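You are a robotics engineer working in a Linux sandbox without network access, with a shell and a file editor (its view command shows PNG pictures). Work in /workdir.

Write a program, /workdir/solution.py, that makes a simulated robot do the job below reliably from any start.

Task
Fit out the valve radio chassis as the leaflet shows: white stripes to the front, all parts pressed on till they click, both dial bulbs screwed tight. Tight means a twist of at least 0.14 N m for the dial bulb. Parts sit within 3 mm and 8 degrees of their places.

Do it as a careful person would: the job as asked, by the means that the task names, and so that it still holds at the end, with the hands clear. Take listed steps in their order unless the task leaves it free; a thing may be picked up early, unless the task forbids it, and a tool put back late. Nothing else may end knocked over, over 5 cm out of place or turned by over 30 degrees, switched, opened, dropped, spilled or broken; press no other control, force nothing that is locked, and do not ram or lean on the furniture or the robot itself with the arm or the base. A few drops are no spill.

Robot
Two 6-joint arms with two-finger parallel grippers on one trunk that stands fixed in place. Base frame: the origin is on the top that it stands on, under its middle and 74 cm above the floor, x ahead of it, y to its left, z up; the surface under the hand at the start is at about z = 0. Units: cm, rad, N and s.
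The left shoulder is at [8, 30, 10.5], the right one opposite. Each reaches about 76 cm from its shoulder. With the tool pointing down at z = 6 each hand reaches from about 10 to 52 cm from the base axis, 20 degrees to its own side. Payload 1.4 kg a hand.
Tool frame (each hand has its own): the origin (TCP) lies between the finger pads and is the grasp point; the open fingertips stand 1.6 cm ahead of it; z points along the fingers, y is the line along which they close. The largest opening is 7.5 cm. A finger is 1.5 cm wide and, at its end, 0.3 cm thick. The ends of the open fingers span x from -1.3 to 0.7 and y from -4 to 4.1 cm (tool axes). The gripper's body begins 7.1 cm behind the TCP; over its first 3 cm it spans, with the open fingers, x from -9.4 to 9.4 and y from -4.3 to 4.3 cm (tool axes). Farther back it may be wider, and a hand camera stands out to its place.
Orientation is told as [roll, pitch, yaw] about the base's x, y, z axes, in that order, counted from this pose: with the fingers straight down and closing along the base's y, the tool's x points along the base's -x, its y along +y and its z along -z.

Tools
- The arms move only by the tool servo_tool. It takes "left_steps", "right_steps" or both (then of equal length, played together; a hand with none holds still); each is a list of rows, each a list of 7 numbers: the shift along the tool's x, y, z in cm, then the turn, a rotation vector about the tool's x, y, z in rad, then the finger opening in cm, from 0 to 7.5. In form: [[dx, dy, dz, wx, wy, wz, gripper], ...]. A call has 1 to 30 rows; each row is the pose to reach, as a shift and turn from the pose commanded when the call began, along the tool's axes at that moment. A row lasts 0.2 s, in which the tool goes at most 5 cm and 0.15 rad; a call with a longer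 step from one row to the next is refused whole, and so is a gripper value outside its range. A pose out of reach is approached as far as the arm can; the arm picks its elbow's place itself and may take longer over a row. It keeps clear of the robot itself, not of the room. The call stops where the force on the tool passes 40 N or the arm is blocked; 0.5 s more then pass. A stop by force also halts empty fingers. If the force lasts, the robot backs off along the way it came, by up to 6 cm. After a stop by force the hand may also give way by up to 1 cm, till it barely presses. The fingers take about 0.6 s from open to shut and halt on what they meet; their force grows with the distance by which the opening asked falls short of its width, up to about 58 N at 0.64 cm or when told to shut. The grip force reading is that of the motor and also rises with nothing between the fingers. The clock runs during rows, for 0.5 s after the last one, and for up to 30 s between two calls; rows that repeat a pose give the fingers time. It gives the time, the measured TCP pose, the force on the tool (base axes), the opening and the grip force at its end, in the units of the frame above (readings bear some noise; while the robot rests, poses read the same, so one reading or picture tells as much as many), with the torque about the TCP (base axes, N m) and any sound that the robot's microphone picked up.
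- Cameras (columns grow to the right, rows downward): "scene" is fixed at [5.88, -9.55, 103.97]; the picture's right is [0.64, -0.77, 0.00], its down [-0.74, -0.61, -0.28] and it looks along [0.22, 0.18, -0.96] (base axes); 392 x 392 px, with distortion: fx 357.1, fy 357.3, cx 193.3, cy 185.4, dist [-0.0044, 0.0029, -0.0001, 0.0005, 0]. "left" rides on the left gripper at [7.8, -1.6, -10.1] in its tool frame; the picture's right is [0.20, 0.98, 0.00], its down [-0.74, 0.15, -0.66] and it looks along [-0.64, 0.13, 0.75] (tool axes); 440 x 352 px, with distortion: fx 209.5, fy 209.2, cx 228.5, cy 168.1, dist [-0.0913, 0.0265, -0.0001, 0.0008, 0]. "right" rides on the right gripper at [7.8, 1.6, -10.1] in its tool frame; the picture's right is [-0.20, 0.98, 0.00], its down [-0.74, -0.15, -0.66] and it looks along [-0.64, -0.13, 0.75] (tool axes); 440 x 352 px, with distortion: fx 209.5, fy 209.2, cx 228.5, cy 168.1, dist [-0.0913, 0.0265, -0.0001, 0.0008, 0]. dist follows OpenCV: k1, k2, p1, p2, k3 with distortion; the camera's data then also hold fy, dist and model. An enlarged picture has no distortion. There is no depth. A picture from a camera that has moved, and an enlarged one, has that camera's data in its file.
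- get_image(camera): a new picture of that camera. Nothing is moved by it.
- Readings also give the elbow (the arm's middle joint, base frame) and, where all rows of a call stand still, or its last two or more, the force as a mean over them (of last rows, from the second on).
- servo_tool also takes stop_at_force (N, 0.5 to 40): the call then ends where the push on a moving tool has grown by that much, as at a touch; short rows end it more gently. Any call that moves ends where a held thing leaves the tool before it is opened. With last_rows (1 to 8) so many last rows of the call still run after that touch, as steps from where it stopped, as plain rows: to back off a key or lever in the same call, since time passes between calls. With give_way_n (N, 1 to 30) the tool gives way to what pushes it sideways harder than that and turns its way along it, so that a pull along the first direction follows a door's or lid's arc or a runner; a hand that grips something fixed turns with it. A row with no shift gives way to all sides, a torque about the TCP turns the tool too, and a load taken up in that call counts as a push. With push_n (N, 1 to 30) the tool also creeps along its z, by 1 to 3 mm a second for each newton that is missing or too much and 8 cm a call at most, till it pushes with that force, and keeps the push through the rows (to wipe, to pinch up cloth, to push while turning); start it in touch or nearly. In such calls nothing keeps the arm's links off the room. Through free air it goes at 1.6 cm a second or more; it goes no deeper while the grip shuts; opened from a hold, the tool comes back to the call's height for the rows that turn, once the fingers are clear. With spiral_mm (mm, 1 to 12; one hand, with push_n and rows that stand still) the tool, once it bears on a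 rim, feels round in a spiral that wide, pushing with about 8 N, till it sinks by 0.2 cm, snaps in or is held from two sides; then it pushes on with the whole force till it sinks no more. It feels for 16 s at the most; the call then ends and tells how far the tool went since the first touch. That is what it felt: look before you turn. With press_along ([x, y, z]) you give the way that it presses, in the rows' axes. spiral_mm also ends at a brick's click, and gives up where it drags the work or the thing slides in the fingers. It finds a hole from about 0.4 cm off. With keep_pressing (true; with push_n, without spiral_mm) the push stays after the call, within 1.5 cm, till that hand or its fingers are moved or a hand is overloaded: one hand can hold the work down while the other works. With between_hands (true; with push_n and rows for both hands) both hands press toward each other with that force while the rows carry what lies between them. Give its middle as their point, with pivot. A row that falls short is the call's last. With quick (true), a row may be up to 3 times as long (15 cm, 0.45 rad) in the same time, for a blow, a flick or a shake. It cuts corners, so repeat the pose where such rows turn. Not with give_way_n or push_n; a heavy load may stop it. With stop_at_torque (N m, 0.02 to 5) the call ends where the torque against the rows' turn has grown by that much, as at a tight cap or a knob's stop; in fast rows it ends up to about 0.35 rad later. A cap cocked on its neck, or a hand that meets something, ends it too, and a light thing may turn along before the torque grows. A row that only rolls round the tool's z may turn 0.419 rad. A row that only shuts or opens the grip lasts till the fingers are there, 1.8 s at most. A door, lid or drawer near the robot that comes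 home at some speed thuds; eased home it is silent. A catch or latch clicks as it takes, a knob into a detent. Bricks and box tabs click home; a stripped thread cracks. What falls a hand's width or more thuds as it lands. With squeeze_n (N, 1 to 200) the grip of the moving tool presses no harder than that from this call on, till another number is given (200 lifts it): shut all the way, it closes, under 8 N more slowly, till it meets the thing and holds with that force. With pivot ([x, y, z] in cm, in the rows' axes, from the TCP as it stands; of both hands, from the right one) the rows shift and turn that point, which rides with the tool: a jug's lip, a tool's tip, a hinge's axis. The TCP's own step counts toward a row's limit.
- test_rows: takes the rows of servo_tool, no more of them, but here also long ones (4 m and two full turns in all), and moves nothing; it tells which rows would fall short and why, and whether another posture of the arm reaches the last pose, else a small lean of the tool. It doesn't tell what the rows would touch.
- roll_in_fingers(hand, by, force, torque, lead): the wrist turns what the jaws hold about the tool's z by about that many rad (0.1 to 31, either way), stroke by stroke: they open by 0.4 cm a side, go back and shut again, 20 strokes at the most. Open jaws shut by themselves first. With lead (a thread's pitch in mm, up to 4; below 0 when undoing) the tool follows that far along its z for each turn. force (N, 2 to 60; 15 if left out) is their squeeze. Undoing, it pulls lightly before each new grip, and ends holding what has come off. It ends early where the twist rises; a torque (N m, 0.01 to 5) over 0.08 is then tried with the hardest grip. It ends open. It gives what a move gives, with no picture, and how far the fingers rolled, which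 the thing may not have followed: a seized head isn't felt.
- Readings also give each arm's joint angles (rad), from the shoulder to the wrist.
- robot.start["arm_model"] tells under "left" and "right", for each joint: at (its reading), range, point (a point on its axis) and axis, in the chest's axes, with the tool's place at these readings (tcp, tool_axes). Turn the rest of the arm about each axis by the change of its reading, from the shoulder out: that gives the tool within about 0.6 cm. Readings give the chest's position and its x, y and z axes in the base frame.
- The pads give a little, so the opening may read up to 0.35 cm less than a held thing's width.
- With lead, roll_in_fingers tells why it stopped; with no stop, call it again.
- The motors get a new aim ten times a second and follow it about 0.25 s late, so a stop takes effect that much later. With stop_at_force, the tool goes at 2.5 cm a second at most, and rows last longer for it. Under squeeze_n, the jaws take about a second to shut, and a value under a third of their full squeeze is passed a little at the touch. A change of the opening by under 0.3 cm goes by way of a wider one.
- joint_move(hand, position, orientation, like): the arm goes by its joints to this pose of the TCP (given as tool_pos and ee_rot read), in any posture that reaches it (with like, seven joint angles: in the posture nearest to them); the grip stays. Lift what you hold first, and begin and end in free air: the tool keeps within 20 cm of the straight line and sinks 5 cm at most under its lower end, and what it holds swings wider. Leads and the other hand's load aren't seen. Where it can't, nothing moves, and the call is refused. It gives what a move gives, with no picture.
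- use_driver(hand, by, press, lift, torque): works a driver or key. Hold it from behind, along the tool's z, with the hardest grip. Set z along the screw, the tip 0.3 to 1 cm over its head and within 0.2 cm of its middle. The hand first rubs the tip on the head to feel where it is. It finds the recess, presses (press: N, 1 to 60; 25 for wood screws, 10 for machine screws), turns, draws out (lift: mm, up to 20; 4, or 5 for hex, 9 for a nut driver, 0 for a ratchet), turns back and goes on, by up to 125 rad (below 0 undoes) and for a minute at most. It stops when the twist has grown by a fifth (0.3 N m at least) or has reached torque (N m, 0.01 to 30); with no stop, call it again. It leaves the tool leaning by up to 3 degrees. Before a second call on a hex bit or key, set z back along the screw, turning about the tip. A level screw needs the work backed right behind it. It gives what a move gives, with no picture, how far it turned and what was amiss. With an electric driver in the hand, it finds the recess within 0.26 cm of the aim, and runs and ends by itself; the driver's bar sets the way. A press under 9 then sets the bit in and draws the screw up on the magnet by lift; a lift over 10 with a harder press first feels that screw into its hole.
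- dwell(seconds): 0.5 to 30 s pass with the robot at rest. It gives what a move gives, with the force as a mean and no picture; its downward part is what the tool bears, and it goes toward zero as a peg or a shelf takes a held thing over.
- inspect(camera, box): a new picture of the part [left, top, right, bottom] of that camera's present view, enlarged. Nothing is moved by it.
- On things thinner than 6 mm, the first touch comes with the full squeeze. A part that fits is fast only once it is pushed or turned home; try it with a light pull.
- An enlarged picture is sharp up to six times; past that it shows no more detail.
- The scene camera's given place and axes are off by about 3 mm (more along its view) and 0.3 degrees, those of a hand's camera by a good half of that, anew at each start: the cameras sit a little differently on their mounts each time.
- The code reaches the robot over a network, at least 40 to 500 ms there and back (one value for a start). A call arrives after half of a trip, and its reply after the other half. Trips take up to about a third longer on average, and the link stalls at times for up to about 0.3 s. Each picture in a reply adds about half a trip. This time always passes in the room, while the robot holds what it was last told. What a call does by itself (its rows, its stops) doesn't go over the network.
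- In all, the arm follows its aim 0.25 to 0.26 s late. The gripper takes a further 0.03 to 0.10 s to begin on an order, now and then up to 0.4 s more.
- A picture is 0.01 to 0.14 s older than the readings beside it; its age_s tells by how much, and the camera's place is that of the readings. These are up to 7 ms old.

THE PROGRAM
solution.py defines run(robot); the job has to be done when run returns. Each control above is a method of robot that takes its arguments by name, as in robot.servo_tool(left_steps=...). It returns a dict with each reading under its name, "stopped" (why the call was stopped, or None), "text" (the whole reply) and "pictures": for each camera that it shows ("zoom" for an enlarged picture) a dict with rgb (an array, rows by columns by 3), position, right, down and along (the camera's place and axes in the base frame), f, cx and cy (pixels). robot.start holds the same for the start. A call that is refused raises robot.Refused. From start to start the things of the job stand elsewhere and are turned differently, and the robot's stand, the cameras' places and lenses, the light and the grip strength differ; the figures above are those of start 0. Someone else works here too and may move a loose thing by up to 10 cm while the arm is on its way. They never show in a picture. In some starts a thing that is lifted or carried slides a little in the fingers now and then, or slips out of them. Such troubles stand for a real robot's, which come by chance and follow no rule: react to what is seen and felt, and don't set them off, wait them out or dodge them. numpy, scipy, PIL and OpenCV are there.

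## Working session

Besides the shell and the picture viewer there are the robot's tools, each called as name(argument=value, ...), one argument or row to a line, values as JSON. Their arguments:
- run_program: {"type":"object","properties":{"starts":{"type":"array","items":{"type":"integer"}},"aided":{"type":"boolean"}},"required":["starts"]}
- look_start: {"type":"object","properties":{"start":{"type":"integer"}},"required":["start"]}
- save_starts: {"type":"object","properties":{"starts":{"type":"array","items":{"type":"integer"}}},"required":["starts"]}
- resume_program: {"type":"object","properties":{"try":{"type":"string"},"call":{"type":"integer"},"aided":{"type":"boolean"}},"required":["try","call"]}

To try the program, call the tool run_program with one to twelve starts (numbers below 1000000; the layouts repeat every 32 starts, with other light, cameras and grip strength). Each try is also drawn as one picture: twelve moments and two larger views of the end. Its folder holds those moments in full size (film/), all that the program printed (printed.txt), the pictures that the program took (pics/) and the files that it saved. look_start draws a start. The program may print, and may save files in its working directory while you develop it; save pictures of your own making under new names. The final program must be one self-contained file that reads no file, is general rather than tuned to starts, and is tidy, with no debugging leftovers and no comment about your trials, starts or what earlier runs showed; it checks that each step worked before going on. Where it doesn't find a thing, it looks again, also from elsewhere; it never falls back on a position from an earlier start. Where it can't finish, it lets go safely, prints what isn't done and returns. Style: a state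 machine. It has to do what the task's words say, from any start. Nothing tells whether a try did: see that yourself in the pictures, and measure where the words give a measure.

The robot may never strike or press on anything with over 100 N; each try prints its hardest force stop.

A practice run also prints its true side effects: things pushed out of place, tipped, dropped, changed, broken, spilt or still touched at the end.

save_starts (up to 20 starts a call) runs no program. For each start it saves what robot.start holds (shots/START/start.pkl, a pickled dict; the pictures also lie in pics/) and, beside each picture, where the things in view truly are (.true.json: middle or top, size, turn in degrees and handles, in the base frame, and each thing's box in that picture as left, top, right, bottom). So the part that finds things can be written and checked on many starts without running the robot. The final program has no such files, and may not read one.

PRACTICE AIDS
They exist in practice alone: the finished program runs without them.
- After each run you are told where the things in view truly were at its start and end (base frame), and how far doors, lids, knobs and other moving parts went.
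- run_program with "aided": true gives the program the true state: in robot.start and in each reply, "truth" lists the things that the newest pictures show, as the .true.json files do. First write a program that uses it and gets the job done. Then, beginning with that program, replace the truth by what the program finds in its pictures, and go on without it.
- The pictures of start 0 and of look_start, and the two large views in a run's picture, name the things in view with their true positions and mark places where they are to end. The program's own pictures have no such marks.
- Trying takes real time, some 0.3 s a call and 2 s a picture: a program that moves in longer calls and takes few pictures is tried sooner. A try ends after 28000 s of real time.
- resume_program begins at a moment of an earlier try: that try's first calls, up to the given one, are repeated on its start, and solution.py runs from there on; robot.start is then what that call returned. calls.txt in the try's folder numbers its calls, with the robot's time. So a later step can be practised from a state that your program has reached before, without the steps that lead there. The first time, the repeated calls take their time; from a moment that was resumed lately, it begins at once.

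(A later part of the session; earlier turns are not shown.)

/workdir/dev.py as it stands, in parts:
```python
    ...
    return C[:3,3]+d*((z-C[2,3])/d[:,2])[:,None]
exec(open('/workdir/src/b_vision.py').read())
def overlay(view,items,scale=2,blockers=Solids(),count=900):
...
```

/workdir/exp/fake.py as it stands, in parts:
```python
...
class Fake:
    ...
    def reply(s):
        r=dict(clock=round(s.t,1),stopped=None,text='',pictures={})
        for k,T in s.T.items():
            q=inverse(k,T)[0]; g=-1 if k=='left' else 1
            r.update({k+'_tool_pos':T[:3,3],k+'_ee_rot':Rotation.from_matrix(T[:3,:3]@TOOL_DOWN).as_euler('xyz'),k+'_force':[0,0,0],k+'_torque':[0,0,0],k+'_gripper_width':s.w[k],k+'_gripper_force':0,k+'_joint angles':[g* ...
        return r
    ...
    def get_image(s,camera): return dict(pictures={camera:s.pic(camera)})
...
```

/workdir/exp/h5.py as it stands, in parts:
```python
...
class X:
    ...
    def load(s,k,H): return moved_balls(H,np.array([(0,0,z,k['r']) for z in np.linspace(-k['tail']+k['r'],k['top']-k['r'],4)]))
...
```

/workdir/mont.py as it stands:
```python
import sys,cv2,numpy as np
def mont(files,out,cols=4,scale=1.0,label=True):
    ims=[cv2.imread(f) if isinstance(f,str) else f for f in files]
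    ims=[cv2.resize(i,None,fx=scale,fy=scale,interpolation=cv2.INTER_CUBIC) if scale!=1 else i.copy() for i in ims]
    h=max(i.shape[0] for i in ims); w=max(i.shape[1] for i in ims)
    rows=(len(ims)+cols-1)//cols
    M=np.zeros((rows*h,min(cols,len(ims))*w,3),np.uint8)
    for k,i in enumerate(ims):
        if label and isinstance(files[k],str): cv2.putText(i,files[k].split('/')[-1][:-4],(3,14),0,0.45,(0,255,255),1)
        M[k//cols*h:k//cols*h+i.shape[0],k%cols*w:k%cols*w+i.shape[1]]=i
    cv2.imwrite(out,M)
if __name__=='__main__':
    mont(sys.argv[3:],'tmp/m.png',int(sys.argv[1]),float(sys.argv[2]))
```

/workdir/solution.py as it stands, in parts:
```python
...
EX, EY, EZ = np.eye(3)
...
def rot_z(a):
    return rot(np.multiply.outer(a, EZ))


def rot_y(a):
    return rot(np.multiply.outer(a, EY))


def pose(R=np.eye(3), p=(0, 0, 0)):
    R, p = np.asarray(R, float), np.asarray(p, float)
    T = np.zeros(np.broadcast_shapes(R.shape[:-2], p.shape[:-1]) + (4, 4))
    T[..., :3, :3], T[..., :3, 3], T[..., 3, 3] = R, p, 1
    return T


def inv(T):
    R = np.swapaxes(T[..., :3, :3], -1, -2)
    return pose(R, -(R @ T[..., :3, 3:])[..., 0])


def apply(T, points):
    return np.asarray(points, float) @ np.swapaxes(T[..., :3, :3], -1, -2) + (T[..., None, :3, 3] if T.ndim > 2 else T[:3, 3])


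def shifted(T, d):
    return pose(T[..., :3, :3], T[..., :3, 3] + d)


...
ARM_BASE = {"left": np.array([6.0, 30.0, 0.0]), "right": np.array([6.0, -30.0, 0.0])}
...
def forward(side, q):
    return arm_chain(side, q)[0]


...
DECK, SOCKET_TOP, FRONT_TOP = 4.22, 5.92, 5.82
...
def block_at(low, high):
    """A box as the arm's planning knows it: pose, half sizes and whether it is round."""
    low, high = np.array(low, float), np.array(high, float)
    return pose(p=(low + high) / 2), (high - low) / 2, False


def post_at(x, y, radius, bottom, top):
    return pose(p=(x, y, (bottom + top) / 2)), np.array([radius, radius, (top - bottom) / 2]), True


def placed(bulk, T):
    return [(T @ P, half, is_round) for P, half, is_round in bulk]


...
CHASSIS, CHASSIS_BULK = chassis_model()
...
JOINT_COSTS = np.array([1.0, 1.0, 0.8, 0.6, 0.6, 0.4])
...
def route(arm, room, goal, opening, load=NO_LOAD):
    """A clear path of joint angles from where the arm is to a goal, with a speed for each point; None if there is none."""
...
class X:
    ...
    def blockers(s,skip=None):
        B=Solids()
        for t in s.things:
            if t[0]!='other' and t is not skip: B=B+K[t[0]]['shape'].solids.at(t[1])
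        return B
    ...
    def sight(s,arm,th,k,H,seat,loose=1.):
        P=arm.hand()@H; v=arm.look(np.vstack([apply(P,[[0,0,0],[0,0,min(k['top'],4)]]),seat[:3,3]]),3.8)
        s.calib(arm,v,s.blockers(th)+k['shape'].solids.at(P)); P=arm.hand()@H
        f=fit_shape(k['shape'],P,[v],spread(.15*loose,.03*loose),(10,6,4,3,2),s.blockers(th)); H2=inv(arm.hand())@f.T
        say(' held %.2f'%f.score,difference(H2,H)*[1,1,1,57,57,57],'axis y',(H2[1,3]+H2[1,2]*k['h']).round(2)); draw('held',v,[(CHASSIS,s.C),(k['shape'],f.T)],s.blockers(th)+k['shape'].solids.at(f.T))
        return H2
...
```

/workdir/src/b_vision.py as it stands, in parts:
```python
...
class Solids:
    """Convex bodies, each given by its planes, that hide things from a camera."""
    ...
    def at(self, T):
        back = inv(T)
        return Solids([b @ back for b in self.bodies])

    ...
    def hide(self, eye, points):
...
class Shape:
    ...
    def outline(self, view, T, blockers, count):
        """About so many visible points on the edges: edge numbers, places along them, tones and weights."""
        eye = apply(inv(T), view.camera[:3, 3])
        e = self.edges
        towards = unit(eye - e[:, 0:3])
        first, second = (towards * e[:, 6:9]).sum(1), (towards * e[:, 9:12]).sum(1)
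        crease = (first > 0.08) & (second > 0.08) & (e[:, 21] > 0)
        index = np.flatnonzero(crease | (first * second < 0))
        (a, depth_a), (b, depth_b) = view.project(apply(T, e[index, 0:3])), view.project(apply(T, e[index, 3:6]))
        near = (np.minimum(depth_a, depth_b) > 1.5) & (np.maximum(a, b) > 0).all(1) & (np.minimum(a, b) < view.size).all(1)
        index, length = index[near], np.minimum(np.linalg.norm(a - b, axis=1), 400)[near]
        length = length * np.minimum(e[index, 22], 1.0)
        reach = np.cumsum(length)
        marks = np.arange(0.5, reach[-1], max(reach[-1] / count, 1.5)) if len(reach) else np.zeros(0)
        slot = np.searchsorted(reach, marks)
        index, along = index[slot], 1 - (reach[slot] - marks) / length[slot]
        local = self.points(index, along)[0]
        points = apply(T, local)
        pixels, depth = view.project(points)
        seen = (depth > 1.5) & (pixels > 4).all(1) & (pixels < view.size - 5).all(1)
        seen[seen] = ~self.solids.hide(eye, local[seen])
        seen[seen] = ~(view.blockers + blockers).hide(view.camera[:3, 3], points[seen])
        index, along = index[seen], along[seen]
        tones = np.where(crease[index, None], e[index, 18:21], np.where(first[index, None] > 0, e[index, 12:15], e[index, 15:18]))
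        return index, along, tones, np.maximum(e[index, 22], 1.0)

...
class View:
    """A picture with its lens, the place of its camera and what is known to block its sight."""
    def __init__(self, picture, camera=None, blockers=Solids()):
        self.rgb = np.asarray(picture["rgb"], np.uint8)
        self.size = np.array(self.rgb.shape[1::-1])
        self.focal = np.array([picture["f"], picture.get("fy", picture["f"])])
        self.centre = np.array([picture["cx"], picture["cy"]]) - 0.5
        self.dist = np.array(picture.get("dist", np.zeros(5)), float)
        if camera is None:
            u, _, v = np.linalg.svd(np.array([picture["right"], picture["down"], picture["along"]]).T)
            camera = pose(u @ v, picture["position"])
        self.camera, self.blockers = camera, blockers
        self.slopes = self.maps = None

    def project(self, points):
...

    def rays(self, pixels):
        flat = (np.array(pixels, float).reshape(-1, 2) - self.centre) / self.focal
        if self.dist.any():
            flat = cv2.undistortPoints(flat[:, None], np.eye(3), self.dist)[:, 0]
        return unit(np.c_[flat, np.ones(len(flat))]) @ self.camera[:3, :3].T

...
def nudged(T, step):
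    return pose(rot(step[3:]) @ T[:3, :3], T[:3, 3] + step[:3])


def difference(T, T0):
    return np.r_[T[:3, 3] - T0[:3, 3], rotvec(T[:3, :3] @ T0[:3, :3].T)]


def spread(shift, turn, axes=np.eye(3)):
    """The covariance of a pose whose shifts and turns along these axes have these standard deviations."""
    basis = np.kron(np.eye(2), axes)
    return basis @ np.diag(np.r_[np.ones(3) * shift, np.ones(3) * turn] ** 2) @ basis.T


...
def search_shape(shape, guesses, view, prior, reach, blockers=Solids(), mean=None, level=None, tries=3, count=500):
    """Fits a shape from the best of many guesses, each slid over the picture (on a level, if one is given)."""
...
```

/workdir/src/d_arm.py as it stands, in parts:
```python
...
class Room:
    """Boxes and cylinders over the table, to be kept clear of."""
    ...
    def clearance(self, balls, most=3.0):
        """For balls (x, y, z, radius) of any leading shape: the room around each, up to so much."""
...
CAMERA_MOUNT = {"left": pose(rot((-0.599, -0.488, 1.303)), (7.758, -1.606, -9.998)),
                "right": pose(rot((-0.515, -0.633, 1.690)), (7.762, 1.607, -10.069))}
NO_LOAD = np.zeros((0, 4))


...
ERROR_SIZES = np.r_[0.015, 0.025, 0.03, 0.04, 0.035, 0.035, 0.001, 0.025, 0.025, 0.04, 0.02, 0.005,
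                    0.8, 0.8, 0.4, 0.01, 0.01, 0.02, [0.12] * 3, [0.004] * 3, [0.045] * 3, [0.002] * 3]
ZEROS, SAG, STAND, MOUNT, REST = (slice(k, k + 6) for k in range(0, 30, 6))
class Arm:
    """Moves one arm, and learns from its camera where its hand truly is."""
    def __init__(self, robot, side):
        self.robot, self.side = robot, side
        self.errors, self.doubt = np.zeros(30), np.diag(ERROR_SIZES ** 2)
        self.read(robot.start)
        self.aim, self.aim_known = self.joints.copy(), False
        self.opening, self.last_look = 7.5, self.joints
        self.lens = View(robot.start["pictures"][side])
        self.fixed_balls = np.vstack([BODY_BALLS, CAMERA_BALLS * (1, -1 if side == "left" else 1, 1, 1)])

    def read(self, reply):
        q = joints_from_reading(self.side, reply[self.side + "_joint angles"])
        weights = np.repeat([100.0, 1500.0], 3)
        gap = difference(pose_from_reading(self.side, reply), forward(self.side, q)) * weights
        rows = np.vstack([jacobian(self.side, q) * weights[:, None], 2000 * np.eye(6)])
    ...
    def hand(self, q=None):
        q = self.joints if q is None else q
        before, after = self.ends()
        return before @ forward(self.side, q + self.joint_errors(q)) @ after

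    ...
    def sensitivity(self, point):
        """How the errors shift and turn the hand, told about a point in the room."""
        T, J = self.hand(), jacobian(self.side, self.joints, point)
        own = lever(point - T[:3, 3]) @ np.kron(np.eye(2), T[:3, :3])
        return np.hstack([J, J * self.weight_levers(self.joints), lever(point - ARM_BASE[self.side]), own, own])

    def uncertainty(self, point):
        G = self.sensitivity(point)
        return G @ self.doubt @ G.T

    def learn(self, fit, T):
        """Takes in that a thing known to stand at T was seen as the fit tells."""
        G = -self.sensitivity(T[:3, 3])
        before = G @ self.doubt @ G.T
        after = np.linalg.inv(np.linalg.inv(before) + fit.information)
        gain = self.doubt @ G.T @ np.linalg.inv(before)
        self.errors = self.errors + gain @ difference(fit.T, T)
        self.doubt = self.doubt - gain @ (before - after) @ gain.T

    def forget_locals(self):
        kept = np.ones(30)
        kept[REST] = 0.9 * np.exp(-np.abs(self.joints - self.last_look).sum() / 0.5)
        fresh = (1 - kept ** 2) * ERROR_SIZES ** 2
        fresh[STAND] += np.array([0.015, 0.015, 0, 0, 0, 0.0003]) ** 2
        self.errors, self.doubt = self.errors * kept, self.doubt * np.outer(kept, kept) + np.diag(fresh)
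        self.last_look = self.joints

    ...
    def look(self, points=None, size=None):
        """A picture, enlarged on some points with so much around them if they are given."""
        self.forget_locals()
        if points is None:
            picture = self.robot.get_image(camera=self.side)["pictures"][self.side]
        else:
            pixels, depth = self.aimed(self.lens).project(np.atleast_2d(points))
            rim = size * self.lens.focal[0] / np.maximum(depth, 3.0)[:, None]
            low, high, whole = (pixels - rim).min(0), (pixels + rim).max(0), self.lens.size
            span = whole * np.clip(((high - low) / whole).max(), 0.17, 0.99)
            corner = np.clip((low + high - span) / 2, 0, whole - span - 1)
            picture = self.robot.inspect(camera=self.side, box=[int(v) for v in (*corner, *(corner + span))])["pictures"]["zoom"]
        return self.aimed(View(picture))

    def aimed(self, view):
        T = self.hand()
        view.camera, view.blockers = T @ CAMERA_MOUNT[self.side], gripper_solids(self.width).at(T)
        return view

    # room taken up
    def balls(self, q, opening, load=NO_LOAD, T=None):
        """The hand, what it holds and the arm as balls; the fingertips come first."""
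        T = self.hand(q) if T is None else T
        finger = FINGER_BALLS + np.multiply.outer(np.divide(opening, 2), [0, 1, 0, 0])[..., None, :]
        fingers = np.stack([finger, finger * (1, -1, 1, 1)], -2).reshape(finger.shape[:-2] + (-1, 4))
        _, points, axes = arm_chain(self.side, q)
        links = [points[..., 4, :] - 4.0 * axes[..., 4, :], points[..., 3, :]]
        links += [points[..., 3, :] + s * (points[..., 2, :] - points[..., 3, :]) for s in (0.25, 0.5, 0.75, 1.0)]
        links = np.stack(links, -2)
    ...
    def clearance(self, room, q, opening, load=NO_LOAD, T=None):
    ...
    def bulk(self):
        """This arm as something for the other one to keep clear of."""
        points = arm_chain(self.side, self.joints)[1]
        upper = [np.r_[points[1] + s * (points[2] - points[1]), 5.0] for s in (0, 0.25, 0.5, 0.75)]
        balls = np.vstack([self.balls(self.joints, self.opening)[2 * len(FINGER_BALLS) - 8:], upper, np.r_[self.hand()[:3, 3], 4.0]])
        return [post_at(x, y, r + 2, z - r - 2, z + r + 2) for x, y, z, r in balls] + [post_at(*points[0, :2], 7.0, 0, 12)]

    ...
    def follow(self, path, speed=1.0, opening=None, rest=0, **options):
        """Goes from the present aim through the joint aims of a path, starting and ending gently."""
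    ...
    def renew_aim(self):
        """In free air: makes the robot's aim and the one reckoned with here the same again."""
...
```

View /workdir/tmp/m.png

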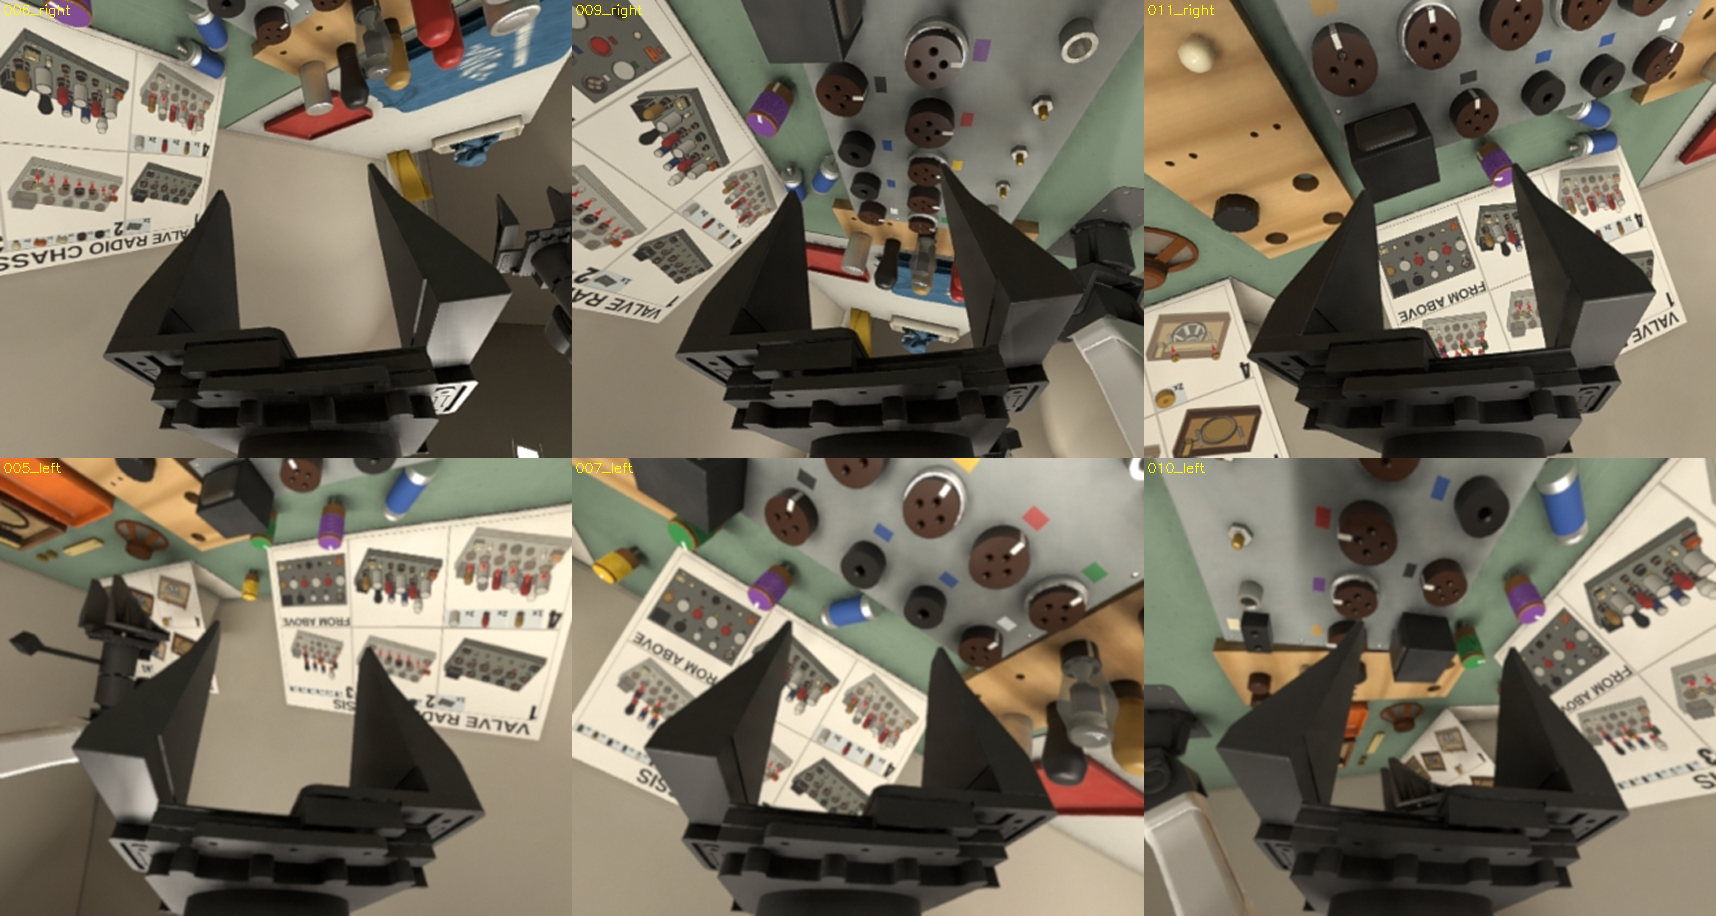

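```bash
cd /workdir && python3 - <<'EOF'
import re
s=open('src/d_arm.py').read()
old=s[s.index('    def learn(self, fit, T):'):s.index('    def forget_locals')]
new='''    def learn(self, fit, T, own=np.zeros((6, 6))):
        """Takes in that a thing at T, give or take its own covariance, was seen as the fit tells. Gives its likeliest pose."""
        G = -self.sensitivity(T[:3, 3])
        before = G @ self.doubt @ G.T + own
        weight, step = np.linalg.inv(before), difference(fit.T, T)
        gain = self.doubt @ G.T @ weight
        self.errors = self.errors + gain @ step
        self.doubt = self.doubt - gain @ (before - np.linalg.inv(weight + fit.information)) @ gain.T
        return nudged(T, own @ weight @ step)

    def stand_fast(self):
        """Puts the stand back where it is meant to be on the table; tells how that moves what was seen from it."""
        x, y, _, _, _, yaw = self.errors[STAND]
        level = np.isin(np.arange(30), STAND.start + np.array([0, 1, 5]))
        self.errors = self.errors * ~level
        return pose(p=ARM_BASE[self.side]) @ inv(pose(rot_z(yaw), ARM_BASE[self.side] + (x, y, 0)))

'''
s=s.replace(old,new)
s=s.replace('''    # room taken up
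''','''    def sight(self, q, points, near):
        """How well the camera would show each point from each posture, from 0 to 1."""
        cameras = self.hand(q) @ CAMERA_MOUNT[self.side]
        local = apply(inv(cameras), points)
        distance = np.linalg.norm(local, axis=-1)
        cells = np.rint((local[..., :2] / np.maximum(local[..., 2:], 0.1) + FIELD[-1]) / (FIELD[1] - FIELD[0]))
        cells = np.clip(cells, 0, len(FIELD) - 1).astype(int)
        steepness = (cameras[:, None, 2, 3] - points[:, 2]) / distance
        return self.field[cells[..., 1], cells[..., 0]] * np.minimum(near / distance, 1) ** 2 * np.clip((steepness - 0.4) / 0.35, 0, 1)

    def free_field(self):
        """The directions in which the camera sees past the open fingers."""
        view = self.aimed(self.lens)
        points = apply(view.camera, 30 * np.stack(np.broadcast_arrays(FIELD, FIELD[:, None], 1.0), -1).reshape(-1, 3))
        return cv2.erode(view.shows(points, 10).reshape(len(FIELD), -1).astype(np.float32), np.ones((3, 3)))

    # room taken up
''')
s=s.replace('''CAMERA_BALLS * (1, -1 if side == "left" else 1, 1, 1)])
''','''CAMERA_BALLS * (1, -1 if side == "left" else 1, 1, 1)])
        self.field = self.free_field()
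        q = np.random.default_rng(0).uniform((-2.3, -1.2, 0.3, 0.4, -0.9, -1.9), (2.3, 1.0, 2.7, 1.48, 0.9, 1.9), (14000, 6))
        T = forward(side, q)
        self.lookouts = q[(np.abs(T[:, 2, 3] - 24) < 9) & (T[:, 2, 2] < -0.6) & (T[:, 0, 3] > 0)]
''')
s=s.replace('''NO_LOAD = np.zeros((0, 4))
''','''FIELD = np.linspace(-1.4, 1.4, 57)
NO_LOAD = np.zeros((0, 4))
''')
s=s.replace('''        return self.aimed(View(picture))
''','''        view = self.aimed(View(picture))
        view.arm, view.joints = self, self.joints
        return view
''')
open('src/d_arm.py','w').write(s)
s=open('src/b_vision.py').read()
s=s.replace('''    def rays(self, pixels):''','''    def shows(self, points, margin=4, blockers=Solids()):
        pixels, depth = self.project(points)
        seen = (depth > 1.5) & (pixels > margin).all(1) & (pixels < self.size - 1 - margin).all(1)
        seen[seen] = ~(self.blockers + blockers).hide(self.camera[:3, 3], points[seen])
        return seen

    def rays(self, pixels):''')
old=s[s.index('        points = apply(T, local)\n        pixels, depth = view.project(points)\n        seen'):s.index('        index, along = index[seen], along[seen]')]
s=s.replace(old,'''        seen = view.shows(apply(T, local), 4, blockers)
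        seen[seen] = ~self.solids.hide(eye, local[seen])
''')
s=s.replace("        self.slopes = self.maps = None\n","        self.slopes = self.maps = self.arm = self.joints = None\n")
open('src/b_vision.py','w').write(s)
EOF
cat > exp/s1.py <<'EOF'
import pickle,time
np.set_printoptions(precision=2,suppress=True,linewidth=190)
OUT=open('out.txt','w',buffering=1); LOG=[]
def say(*a): print(*a,file=OUT)
def grid(x0,x1,y0,y1,step,z=0.0):
    x,y=np.meshgrid(np.arange(x0,x1+1e-6,step),np.arange(y0,y1+1e-6,step)); return np.c_[x.ravel(),y.ravel(),np.full(x.size,z)]
PARK={'left':np.array([1.1,-0.5,1.5,1.0,0,0]),'right':np.array([-1.0,-0.5,1.5,1.0,0,0])}
LEAF=(pose(rot_y(0.52),(23.0,0,0))@pose(p=(4,0,15)),np.array([4,21.5,15.5]),False)
def log(name,v,**kw): LOG.append(dict(name=name,rgb=v.rgb,camera=v.camera,focal=v.focal,centre=v.centre,dist=v.dist,blockers=v.blockers.bodies,side=v.arm.side if v.arm else None,joints=v.joints,**kw))
class S:
    def __init__(s,robot):
        s.robot=robot; s.arms={k:Arm(robot,k) for k in('left','right')}; s.C=None; s.been=[]
    def other(s,arm): return s.arms['left' if arm.side=='right' else 'right']
    def room(s,arm,other=True):
        b=[block_at((-40,-120,-20),(90,120,13)),post_at(0,0,5,0,90)]
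        b+=[block_at((50,-120,0),(90,120,30))] if s.C is None else placed([LEAF,(shifted(LEAF[0],-61*EY),)+LEAF[1:],block_at((38,-120,0),(60,120,90))],s.C)
        return Room(b+(s.other(arm).bulk() if other else []))
    def go(s,arm,q):
        r=route(arm,s.room(arm),q,7.5)
        if r is None: say('no route',arm.side,q); return False
        why=arm.follow(r[0],r[1],7.5); say('go',arm.side,arm.reply['clock'],q,why or ''); return True
    def park(s,arm):
        if abs(arm.joints-PARK[arm.side]).max()>.2: s.go(arm,PARK[arm.side])
    def lookout(s,arms,points,needs,near):
        best=None
        for arm in arms:
            q=arm.lookouts; Q=arm.sight(q,points,near); w=Q@needs
            for a,p in s.been:
                if a is arm: w=w*(1-0.8*np.exp(-(((q-p)*JOINT_COSTS)**2).sum(1)/0.5))
            k=np.argsort(-w)[:150]; k=k[arm.clearance(s.room(arm,False),q[k],7.5).min(1)>1.6][:8]
            for i in k:
                seen=Q[i].copy()
                if s.C is not None: seen*=~(CHASSIS.solids.at(s.C)).hide((arm.hand(q[i])@CAMERA_MOUNT[arm.side])[:3,3],points+.3*EZ)
                v=w[i]*(seen@needs)/(Q[i]@needs+1e-9)*(1 if abs(s.other(arm).joints-PARK[s.other(arm).side]).max()<.2 else .5)
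                if best is None or v>best[0]: best=(v,arm,q[i],seen)
        v,arm,q,seen=best; s.been.append((arm,q)); s.park(s.other(arm)); s.go(arm,q)
        return arm,arm.look(),seen,v
    def calib(s,arm,v,reach=40):
        f=search_shape(CHASSIS,[s.C],v,arm.uncertainty(s.C[:3,3]),reach,Solids(),s.C)
        say(' chassis %.2f n%d surprise %.1f'%(f.score,f.count,f.surprise),difference(f.T,s.C)*[1,1,1,57,57,57])
        if f.score>0.3 and f.count>100: arm.learn(f,s.C); arm.aimed(v)
        return f
def run(robot):
    s=S(robot); L,R=s.arms['left'],s.arms['right']
    try:
        for arm in(L,R):
            s.park(arm); arm.renew_aim()
        v=View(robot.get_image(camera='scene')['pictures']['scene']); log('scene',v)
        t=time.process_time()
        f=search_shape(CHASSIS,[pose(rot_z(a),p) for p in grid(20,36,-4,52,8) for a in(-.05,.05)],v,spread([9,9,.3],[.01,.01,.2]),np.clip(5*v.focal[0]/np.linalg.norm(v.camera[:3,3]-(28,20,0)),15,35),level=DECK,tries=6)
        C=pose(rot_z(np.arctan2(f.T[1,0],f.T[0,0])),f.T[:3,3]*(1,1,0)); tr=[t for t in robot.start['truth'] if 'chassis' in t['name']][0]
        say('scene %.2f n%d'%(f.score,f.count),C[:2,3],tr['centre'],'cpu %.1f'%(time.process_time()-t))
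        if np.linalg.norm(C[:2,3]-tr['centre'][:2])>3: say('SCENE FAILED'); C=pose(rot_z(np.radians(tr['yaw']+90)),(*tr['centre'][:2],0))
        s.C=C; marks=apply(C,grid(-8,8,-14,14,4,SOCKET_TOP))
        for arm in(L,R):
            for near in (30,20,15):
                _,v,seen,w=s.lookout([arm],marks,np.ones(len(marks)),near); f=s.calib(arm,v,60 if near==30 else 40); log('cal',v,score=f.score,C=s.C)
            say('errors',arm.errors/ERROR_SIZES)
        cells=apply(C,grid(-34,38,-50,38,3,1.5)); loc=apply(inv(C),cells)
        keep=(cells[:,0]>-3)&~((abs(loc[:,0])<10.5)&(abs(loc[:,1])<16.5))&~((loc[:,0]>23)&((abs(loc[:,1])<21)|(loc[:,1]<-42)))
        for b in list(ARM_BASE.values())+[np.zeros(3)]: keep&=np.linalg.norm(cells-b,axis=1)>6.5
        cells=cells[keep]; needs=np.ones(len(cells))
        for n in range(12):
            t=time.process_time(); arm,v,seen,w=s.lookout([L,R],cells,needs,32); f=s.calib(arm,v,20); log('survey',v,score=f.score,C=s.C); needs*=1-.85*seen
            say('  worth %.0f left %.0f of %d, over .5: %d cpu %.1f'%(w,needs.sum(),len(needs),(needs>.5).sum(),time.process_time()-t))
        for arm in(L,R): LOG.append(dict(name='arm',side=arm.side,errors=arm.errors,doubt=arm.doubt))
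    finally:
        pickle.dump(LOG,open('log.pkl','wb'))
EOF
cat src/[a-e]_*.py exp/s1.py > solution.py && time python3 exp/fake.py 5 && cat tmp/fake/out.txt | cut -c1-150 | tail -60
```

```text
go left 4.3 [ 1.1 -0.5  1.5  1.   0.   0. ] 
go right 9.0 [-1.  -0.5  1.5  1.   0.   0. ] 
scene 0.00 n496 [25.57 -0.6 ] [30.0, 12.0, 4.4] cpu 1.0
SCENE FAILED
go left 15.7 [-1.61 -0.59  2.17  1.24 -0.8   1.57] 
 chassis 0.00 n486 surprise 0.0 [ 0.  0. -0.  0.  0.  0.]
go left 20.6 [-0.49  0.22  1.35  1.47  0.2   0.08] 
 chassis 0.00 n451 surprise 0.0 [ 0.  0.  0.  0.  0. -0.]
go left 23.7 [-0.7  -0.28  1.99  0.79 -0.16 -1.29] 
 chassis 0.00 n402 surprise 0.0 [0. 0. 0. 0. 0. 0.]
errors [0. 0. 0. 0. 0. 0. 0. 0. 0. 0. 0. 0. 0. 0. 0. 0. 0. 0. 0. 0. 0. 0. 0. 0. 0. 0. 0. 0. 0. 0.]
go left 27.6 [ 1.1 -0.5  1.5  1.   0.   0. ] 
go right 32.3 [ 0.78  0.73  0.74  1.38 -0.46  1.44] 
 chassis 0.00 n400 surprise 0.0 [ 0.  0. -0.  0.  0.  0.]
go right 34.6 [ 0.79 -0.03  1.69  0.73 -0.42  1.04] 
 chassis 0.00 n421 surprise 0.0 [0. 0. 0. 0. 0. 0.]
go right 40.3 [ 1.3   0.29  1.25  1.09  0.56 -1.56] 
 chassis 0.00 n442 surprise 0.0 [ 0.  0. -0. -0.  0.  0.]
errors [0. 0. 0. 0. 0. 0. 0. 0. 0. 0. 0. 0. 0. 0. 0. 0. 0. 0. 0. 0. 0. 0. 0. 0. 0. 0. 0. 0. 0. 0.]
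go right 48.3 [-0.33 -0.99  2.21  1.39 -0.53  1.37] 
 chassis 0.00 n0 surprise 0.0 [0. 0. 0. 0. 0. 0.]
  worth 97 left 439 of 522, over .5: 424 cpu 0.8
go right 50.8 [-0.31  0.26  1.4   1.37 -0.45  1.31] 
 chassis 0.00 n0 surprise 0.0 [0. 0. 0. 0. 0. 0.]
  worth 58 left 385 of 522, over .5: 361 cpu 0.6
go right 60.6 [ 1.19  0.86  0.61  1.47  0.6  -1.74] 
 chassis 0.00 n226 surprise 0.0 [ 0.  0. -0.  0.  0.  0.]
  worth 52 left 328 of 522, over .5: 304 cpu 0.9
go right 63.1 [ 1.19 -0.25  1.83  1.32 -0.35 -1.8 ] 
 chassis 0.00 n207 surprise 0.0 [0. 0. 0. 0. 0. 0.]
  worth 39 left 288 of 522, over .5: 267 cpu 0.8
go right 69.8 [-1.  -0.5  1.5  1.   0.   0. ] 
go left 72.3 [ 0.8  -0.71  1.97  1.42  0.24 -0.51] 
 chassis 0.00 n0 surprise 0.0 [0. 0. 0. 0. 0. 0.]
  worth 32 left 234 of 522, over .5: 195 cpu 0.9
go left 77.2 [ 0.27  0.01  1.54  1.39 -0.05  1.61] 
 chassis 0.00 n102 surprise 0.0 [0. 0. 0. 0. 0. 0.]
  worth 36 left 199 of 522, over .5: 154 cpu 0.8
go left 82.3 [-0.79  0.95  0.32  1.34 -0.33 -1.83] 
 chassis 0.00 n169 surprise 0.0 [ 0.  0. -0.  0.  0.  0.]
  worth 28 left 175 of 522, over .5: 123 cpu 0.8
no route left [-1.91 -1.1   2.17  1.27 -0.42 -1.74]
 chassis 0.00 n169 surprise 0.0 [0. 0. 0. 0. 0. 0.]
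  worth 25 left 154 of 522, over .5: 99 cpu 2.8
go left 90.7 [-1.27  0.67  0.79  1.28 -0.24  1.89] 
 chassis 0.00 n359 surprise 0.0 [ 0.  0. -0.  0.  0.  0.]
  worth 21 left 135 of 522, over .5: 86 cpu 0.9
go left 101.7 [ 2.22 -1.04  2.22  1.36 -0.01 -1.38] 
 chassis 0.00 n0 surprise 0.0 [0. 0. 0. 0. 0. 0.]
  worth 21 left 118 of 522, over .5: 65 cpu 0.8
go left 106.2 [ 0.63  0.49  1.18  1.25  0.74 -0.9 ] 
 chassis 0.00 n37 surprise 0.0 [ 0.  0.  0. -0.  0.  0.]
  worth 19 left 100 of 522, over .5: 42 cpu 0.8
go left 110.3 [-1.02  0.28  1.2   1.34  0.64 -1.74] 
 chassis 0.00 n34 surprise 0.0 [ 0.  0.  0.  0.  0. -0.]
  worth 11 left 88 of 522, over .5: 35 cpu 0.9
real	0m14.951s
user	0m15.969s
sys	0m1.181s
```

run_program(
  starts=[0,1,2,6,7,12],
  aided=true,
)

```text
start 0: the program ran to its end; ended at 133 s after 46 calls; force stops 0; side effects: none; picture: runs/012_start0/film.png
truly, at the start (base frame, cm): valve radio chassis middle [30.0, 12.0, 4.4], turned -90.0 degrees; red valve middle [23.1, 33.4, 5.8], turned -113.0 degrees; gold valve middle [29.3, 40.6, 5.8], turned -103.0 degrees; clear glass valve middle [29.5, 33.6, 6.2], turned -58.0 degrees; black valve middle [35.7, 40.9, 6.0], turned -118.0 degrees; green coil middle [13.4, -0.5, 3.1], turned 108.0 degrees; yellow coil middle [63.5, -18.5, 3.1], turned -135.0 degrees; purple coil middle [45.8, 9.6, 3.1], turned -21.0 degrees; screening can middle [42.1, 41.1, 5.6], turned -88.0 degrees; screening can middle [16.8, 33.1, 5.6], turned -88.0 degrees; blue capacitor middle [50.8, 26.0, 1.5], turned 169.0 degrees; blue capacitor middle [44.0, 22.4, 1.5], turned 146.0 degrees; dial bulb middle [28.4, -10.0, 2.7], turned -90.0 degrees; dial bulb middle [28.4, -17.0, 2.7], turned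 -90.0 degrees; brown fluted knob middle [24.3, -12.2, 3.0], turned -74.0 degrees; brown fluted knob middle [20.5, -18.8, 3.0], turned 106.0 degrees
truly, at the end (base frame, cm): valve radio chassis middle [30.0, 12.0, 4.4], turned -90.0 degrees; red valve middle [22.9, 40.4, 5.8], turned -68.0 degrees; red valve middle [23.1, 33.4, 5.8], turned -113.0 degrees; gold valve middle [29.3, 40.6, 5.8], turned -103.0 degrees; clear glass valve middle [29.5, 33.6, 6.2], turned -58.0 degrees; black valve middle [35.7, 40.9, 6.0], turned -118.0 degrees; green coil middle [13.4, -0.5, 3.1], turned 108.0 degrees; yellow coil middle [63.5, -18.5, 3.1], turned -135.0 degrees; purple coil middle [45.8, 9.6, 3.1], turned -21.0 degrees; screening can middle [42.1, 41.1, 5.6], turned -88.0 degrees; screening can middle [16.5, 40.1, 5.6], turned -88.0 degrees; screening can middle [16.8, 33.1, 5.6], turned -88.0 degrees; blue capacitor middle [50.8, 26.0, 1.5], turned 169.0 degrees; blue capacitor middle [44.0, 22.4, 1.5], turned 146.0 degrees; dial bulb middle [28.4, -10.0, 2.7], turned -90.0 degrees; dial bulb middle [28.4, -17.0, 2.7], turned -90.0 degrees

start 1: the program ran to its end; ended at 126 s after 48 calls; force stops 0; side effects: none; picture: runs/012_start1/film.png
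truly, at the start (base frame, cm): valve radio chassis middle [30.4, 21.9, 4.4], turned -94.0 degrees; red valve middle [28.4, 51.0, 5.8], turned -70.0 degrees; red valve middle [28.4, 44.0, 5.8], turned -115.0 degrees; gold valve middle [34.8, 51.0, 5.8], turned -105.0 degrees; clear glass valve middle [34.8, 44.0, 6.2], turned -60.0 degrees; black valve middle [41.2, 51.0, 6.0], turned -120.0 degrees; green coil middle [48.5, -5.7, 3.1], turned -102.0 degrees; yellow coil middle [46.8, 12.0, 3.1], turned 55.0 degrees; purple coil middle [47.7, 19.7, 3.1], turned 148.0 degrees; screening can middle [47.6, 51.0, 5.6], turned -90.0 degrees; screening can middle [22.0, 51.0, 5.6], turned -90.0 degrees; screening can middle [22.0, 44.0, 5.6], turned -90.0 degrees; blue capacitor middle [5.1, 47.0, 1.5], turned -72.0 degrees; blue capacitor middle [55.0, 50.1, 1.5], turned 169.0 degrees; brown fluted knob middle [26.7, -2.2, 3.0], turned -174.0 degrees; brown fluted knob middle [14.9, -1.9, 3.0], turned 166.0 degrees
truly, at the end (base frame, cm): valve radio chassis middle [30.4, 21.9, 4.4], turned -94.0 degrees; red valve middle [28.4, 51.0, 5.8], turned -70.0 degrees; red valve middle [28.4, 44.0, 5.8], turned -115.0 degrees; gold valve middle [34.8, 51.0, 5.8], turned -105.0 degrees; clear glass valve middle [34.8, 44.0, 6.2], turned -60.0 degrees; black valve middle [41.2, 51.0, 6.0], turned -120.0 degrees; green coil middle [48.5, -5.7, 3.1], turned -102.0 degrees; yellow coil middle [46.8, 12.0, 3.1], turned 55.0 degrees; purple coil middle [47.7, 19.7, 3.1], turned 148.0 degrees; screening can middle [47.6, 51.0, 5.6], turned -90.0 degrees; screening can middle [22.0, 51.0, 5.6], turned -90.0 degrees; screening can middle [22.0, 44.0, 5.6], turned -90.0 degrees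; blue capacitor middle [5.1, 47.0, 1.5], turned -72.0 degrees; blue capacitor middle [55.0, 50.1, 1.5], turned 169.0 degrees; dial bulb middle [22.7, -1.0, 2.7], turned -92.0 degrees; brown fluted knob middle [26.7, -2.2, 3.0], turned -174.0 degrees

start 2: the program ran to its end; ended at 126 s after 45 calls; force stops 0; side effects: none; picture: runs/012_start2/film.png
truly, at the start (base frame, cm): valve radio chassis middle [30.0, 42.0, 4.4], turned -90.0 degrees; red valve middle [28.5, 71.5, 5.8], turned -69.0 degrees; red valve middle [28.6, 64.5, 5.8], turned -114.0 degrees; gold valve middle [34.9, 71.6, 5.8], turned -104.0 degrees; clear glass valve middle [35.0, 64.6, 6.2], turned -59.0 degrees; black valve middle [41.3, 71.7, 6.0], turned -119.0 degrees; green coil middle [46.2, 35.5, 3.1], turned 14.0 degrees; yellow coil middle [44.5, 27.1, 3.1], turned -66.0 degrees; purple coil middle [41.2, 20.0, 3.6], turned -80.0 degrees; screening can middle [47.7, 71.8, 5.6], turned -89.0 degrees; screening can middle [22.1, 71.4, 5.6], turned -89.0 degrees; screening can middle [22.2, 64.4, 5.6], turned -89.0 degrees; blue capacitor middle [7.7, 62.6, 1.5], turned -36.0 degrees; blue capacitor middle [46.5, 56.7, 1.5], turned 100.0 degrees; dial bulb middle [28.4, 20.0, 2.7], turned -90.0 degrees; dial bulb middle [28.4, 13.0, 2.7], turned -90.0 degrees
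truly, at the end (base frame, cm): valve radio chassis middle [30.0, 42.0, 4.4], turned -90.0 degrees; red valve middle [28.5, 71.5, 5.8], turned -69.0 degrees; red valve middle [28.6, 64.5, 5.8], turned -114.0 degrees; gold valve middle [34.9, 71.6, 5.8], turned -104.0 degrees; clear glass valve middle [35.0, 64.6, 6.2], turned -59.0 degrees; black valve middle [41.3, 71.7, 6.0], turned -119.0 degrees; green coil middle [46.2, 35.5, 3.1], turned 14.0 degrees; yellow coil middle [44.5, 27.1, 3.1], turned -66.0 degrees; purple coil middle [41.2, 20.0, 3.6], turned -80.0 degrees; screening can middle [47.7, 71.8, 5.6], turned -89.0 degrees; screening can middle [22.1, 71.4, 5.6], turned -89.0 degrees; screening can middle [22.2, 64.4, 5.6], turned -89.0 degrees; blue capacitor middle [7.7, 62.6, 1.5], turned -36.0 degrees; blue capacitor middle [46.5, 56.7, 1.5], turned 100.0 degrees; dial bulb middle [28.4, 20.0, 2.7], turned -90.0 degrees; dial bulb middle [28.4, 13.0, 2.7], turned -90.0 degrees

start 6: the program ran to its end; ended at 127 s after 45 calls; force stops 0; side effects: none; picture: runs/012_start6/film.png
truly, at the start (base frame, cm): valve radio chassis middle [25.0, 32.0, 4.4], turned -90.0 degrees; red valve middle [22.6, 62.1, 5.8], turned -70.0 degrees; red valve middle [22.7, 55.1, 5.8], turned -115.0 degrees; gold valve middle [29.0, 62.1, 5.8], turned -105.0 degrees; clear glass valve middle [29.1, 55.1, 6.2], turned -60.0 degrees; black valve middle [35.4, 62.2, 6.0], turned -120.0 degrees; green coil middle [39.7, 30.0, 3.1], turned -44.0 degrees; yellow coil middle [42.2, 22.3, 3.1], turned 58.0 degrees; purple coil middle [1.9, 17.2, 3.1], turned 148.0 degrees; screening can middle [41.8, 62.2, 5.6], turned -90.0 degrees; screening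 can middle [16.2, 62.0, 5.6], turned -90.0 degrees; screening can middle [16.3, 55.0, 5.6], turned -90.0 degrees; blue capacitor middle [40.9, 38.2, 1.5], turned 43.0 degrees; blue capacitor middle [42.2, 47.3, 1.5], turned 2.0 degrees; brown fluted knob middle [18.2, 8.3, 3.0], turned -134.0 degrees; brown fluted knob middle [29.4, 1.9, 3.0], turned 10.0 degrees
truly, at the end (base frame, cm): valve radio chassis middle [25.0, 32.0, 4.4], turned -90.0 degrees; red valve middle [22.6, 62.1, 5.8], turned -70.0 degrees; red valve middle [22.7, 55.1, 5.8], turned -115.0 degrees; gold valve middle [29.0, 62.1, 5.8], turned -105.0 degrees; clear glass valve middle [29.1, 55.1, 6.2], turned -60.0 degrees; black valve middle [35.4, 62.2, 6.0], turned -120.0 degrees; green coil middle [39.7, 30.0, 3.1], turned -44.0 degrees; yellow coil middle [42.2, 22.3, 3.1], turned 58.0 degrees; purple coil middle [1.9, 17.2, 3.1], turned 148.0 degrees; screening can middle [41.8, 62.2, 5.6], turned -90.0 degrees; screening can middle [16.2, 62.0, 5.6], turned -90.0 degrees; screening can middle [16.3, 55.0, 5.6], turned -90.0 degrees; blue capacitor middle [40.9, 38.2, 1.5], turned 43.0 degrees; blue capacitor middle [42.2, 47.3, 1.5], turned 2.0 degrees; brown fluted knob middle [18.2, 8.3, 3.0], turned -134.0 degrees; brown fluted knob middle [29.4, 1.9, 3.0], turned 10.0 degrees

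start 7: the program ran to its end; ended at 126 s after 48 calls; force stops 0; side effects: none; picture: runs/012_start7/film.png
truly, at the start (base frame, cm): valve radio chassis middle [30.0, 12.0, 4.4], turned -90.0 degrees; red valve middle [23.2, 34.3, 5.8], turned -115.0 degrees; gold valve middle [29.6, 41.3, 5.8], turned -105.0 degrees; clear glass valve middle [29.6, 34.3, 6.2], turned -60.0 degrees; black valve middle [36.0, 41.2, 6.0], turned -120.0 degrees; green coil middle [51.4, -5.3, 1.5], turned 4.0 degrees; yellow coil middle [47.8, -22.0, 3.1], turned -132.0 degrees; purple coil middle [55.1, -17.4, 3.1], turned -169.0 degrees; screening can middle [42.4, 41.2, 5.6], turned -90.0 degrees; screening can middle [16.8, 34.4, 5.6], turned -90.0 degrees; blue capacitor middle [48.7, 10.1, 1.5], turned -113.0 degrees; blue capacitor middle [47.0, 16.9, 1.5], turned 159.0 degrees; dial bulb middle [28.4, -10.0, 2.7], turned -90.0 degrees; dial bulb middle [28.4, -17.0, 2.7], turned -90.0 degrees; brown fluted knob middle [20.6, -8.5, 3.0], turned -114.0 degrees; brown fluted knob middle [22.2, -15.6, 3.0], turned -39.0 degrees
truly, at the end (base frame, cm): valve radio chassis middle [30.0, 12.0, 4.4], turned -90.0 degrees; red valve middle [23.2, 41.3, 5.8], turned -70.0 degrees; red valve middle [23.2, 34.3, 5.8], turned -115.0 degrees; gold valve middle [29.6, 41.3, 5.8], turned -105.0 degrees; clear glass valve middle [29.6, 34.3, 6.2], turned -60.0 degrees; black valve middle [36.0, 41.2, 6.0], turned -120.0 degrees; green coil middle [51.4, -5.3, 1.5], turned 4.0 degrees; yellow coil middle [47.8, -22.0, 3.1], turned -132.0 degrees; purple coil middle [55.1, -17.4, 3.1], turned -169.0 degrees; screening can middle [42.4, 41.2, 5.6],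 turned -90.0 degrees; screening can middle [16.8, 41.4, 5.6], turned -90.0 degrees; screening can middle [16.8, 34.4, 5.6], turned -90.0 degrees; blue capacitor middle [48.7, 10.1, 1.5], turned -113.0 degrees; blue capacitor middle [47.0, 16.9, 1.5], turned 159.0 degrees; dial bulb middle [28.4, -10.0, 2.7], turned -90.0 degrees; dial bulb middle [28.4, -17.0, 2.7], turned -90.0 degrees

start 12: the program ran to its end; ended at 136 s after 47 calls; force stops 0; side effects: none; picture: runs/012_start12/film.png
truly, at the start (base frame, cm): valve radio chassis middle [30.0, 17.0, 4.4], turned -90.0 degrees; red valve middle [28.4, 46.0, 5.8], turned -70.0 degrees; red valve middle [28.4, 39.0, 5.8], turned -115.0 degrees; gold valve middle [34.8, 46.0, 5.8], turned -105.0 degrees; clear glass valve middle [34.8, 39.0, 6.2], turned -60.0 degrees; black valve middle [41.2, 46.0, 6.0], turned -120.0 degrees; green coil middle [57.7, -11.1, 3.1], turned 41.0 degrees; yellow coil middle [44.4, 20.4, 3.1], turned -101.0 degrees; purple coil middle [48.8, 12.4, 3.1], turned 104.0 degrees; screening can middle [47.6, 46.0, 5.6], turned -90.0 degrees; screening can middle [21.2, 46.4, 5.6], turned -11.0 degrees; screening can middle [22.0, 39.0, 5.6], turned -90.0 degrees; blue capacitor middle [43.9, 33.1, 1.9], turned 44.0 degrees; blue capacitor middle [47.1, 26.3, 1.5], turned 99.0 degrees; dial bulb middle [28.4, -5.0, 2.7], turned -90.0 degrees; dial bulb middle [28.4, -12.0, 2.7], turned -90.0 degrees
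truly, at the end (base frame, cm): valve radio chassis middle [30.0, 17.0, 4.4], turned -90.0 degrees; red valve middle [28.4, 39.0, 5.8], turned -115.0 degrees; gold valve middle [34.8, 46.0, 5.8], turned -105.0 degrees; clear glass valve middle [34.8, 39.0, 6.2], turned -60.0 degrees; black valve middle [41.2, 46.0, 6.0], turned -120.0 degrees; green coil middle [57.7, -11.1, 3.1], turned 41.0 degrees; yellow coil middle [44.4, 20.4, 3.1], turned -101.0 degrees; purple coil middle [48.8, 12.4, 3.1], turned 104.0 degrees; screening can middle [47.6, 46.0, 5.6], turned -90.0 degrees; screening can middle [21.2, 46.4, 5.6], turned -11.0 degrees; screening can middle [22.0, 39.0, 5.6], turned -90.0 degrees; blue capacitor middle [43.9, 33.1, 1.9], turned 44.0 degrees; blue capacitor middle [47.1, 26.3, 1.5], turned 99.0 degrees; dial bulb middle [28.4, -5.0, 2.7], turned -90.0 degrees; dial bulb middle [28.4, -12.0, 2.7], turned -90.0 degrees; brown fluted knob middle [43.5, -4.8, 3.0], turned -71.0 degrees
```

```bash
cd /workdir && grep -h -E "scene|SCENE|no route" runs/012_*/out.txt; grep -E "chassis|errors" runs/012_start6/out.txt | cut -c1-190; cat >> dev.py <<'EOF'
def load_views(run):
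    out=[]
    for d in pickle.load(open(run+'/log.pkl','rb')):
        if 'rgb' not in d: continue
        v=View(dict(rgb=d['rgb'],f=d['focal'][0],fy=d['focal'][1],cx=d['centre'][0]+.5,cy=d['centre'][1]+.5,dist=d['dist']),d['camera'],Solids(d['blockers']))
        v.name=d['name']; v.info=d; v.joints=d.get('joints'); out.append(v)
    return out
EOF
python3 - <<'EOF'
exec(open('/workdir/dev.py').read())
V=load_views('runs/012_start7')
mont([v.rgb[:,:,::-1].copy() for v in V[1:]],'tmp/m.png',5,0.9)
EOF
```

```text
scene 0.53 n498 [29.7  11.42] [30.0, 12.0, 4.4] cpu 0.6
no route right [ 1.19  0.86  0.61  1.47  0.6  -1.74]
scene 0.50 n498 [30.22 22.45] [30.4, 21.9, 4.4] cpu 0.8
scene 0.59 n497 [29.47 16.82] [30.0, 17.0, 4.4] cpu 0.7
scene 0.60 n494 [29.48 42.08] [30.0, 42.0, 4.4] cpu 0.8
scene 0.54 n498 [25.05 31.88] [25.0, 32.0, 4.4] cpu 0.6
no route right [ 1.25  0.58  1.    0.76 -0.05  1.  ]
scene 0.60 n498 [29.36 12.39] [30.0, 12.0, 4.4] cpu 0.6
 chassis 0.70 n454 surprise 0.8 [-0.33  0.29 -0.15  0.4   1.5   0.31]
 chassis 0.68 n419 surprise 1.3 [-0.03 -0.01 -0.25 -0.19  0.57  0.28]
 chassis 0.65 n372 surprise 4.0 [-1.   -0.06 -0.53 -0.53  1.74 -0.11]
errors [ 0.34 -0.32  0.18 -0.25  0.15  0.7   0.    0.87 -0.51 -0.76 -0.19  0.   -0.21 -0.71 -0.38 -0.92 -1.86  0.45  0.51 -0.01  1.24 -0.46  0.8   0.11  0.43  0.4   0.36 -0.78 -0.17  0.99]
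 chassis 0.00 n0 surprise 0.0 [0. 0. 0. 0. 0. 0.]
 chassis 0.63 n444 surprise 0.7 [ 0.37  0.49  0.96  0.66 -0.87 -0.71]
 chassis 0.60 n466 surprise 1.5 [ 0.33 -0.   -0.37 -0.35 -0.07 -0.27]
errors [-0.18 -0.43  0.2  -0.1  -0.71 -0.24  0.    0.59  0.13 -0.05 -0.18  0.01 -0.16 -0.45  0.22  0.12 -0.22 -0.24  0.56 -0.21  0.    0.26  0.58 -0.    0.14 -0.03 -0.14  0.09  0.13 -0.21]
 chassis 0.26 n82 surprise 1.4 [-0.02 -0.3  -0.84 -0.71 -0.08  0.18]
 chassis 0.00 n0 surprise 0.0 [0. 0. 0. 0. 0. 0.]
 chassis 0.49 n444 surprise 0.6 [ 0.1   0.02  0.3   0.2  -0.15  0.02]
 chassis 0.56 n269 surprise 2.3 [-0.04 -0.53  0.07 -0.63  0.07 -0.07]
 chassis 0.68 n333 surprise 1.3 [ 0.06  0.05 -0.06 -0.02 -0.17 -0.11]
 chassis 0.51 n344 surprise 4.1 [ 0.37  0.19 -0.01  0.08 -0.12 -0.14]
 chassis 0.69 n147 surprise 1.7 [-0.07  0.15 -0.04  0.17  0.1   0.06]
 chassis 0.16 n32 surprise 0.1 [ 0.01 -0.01 -0.   -0.01 -0.01 -0.  ]
 chassis 0.00 n0 surprise 0.0 [0. 0. 0. 0. 0. 0.]
 chassis 0.30 n72 surprise 0.2 [ 0.    0.02  0.01  0.02 -0.01  0.  ]
 chassis 0.10 n45 surprise 0.1 [ 0.01  0.   -0.   -0.   -0.01 -0.  ]
 chassis 0.00 n0 surprise 0.0 [0. 0. 0. 0. 0. 0.]
```

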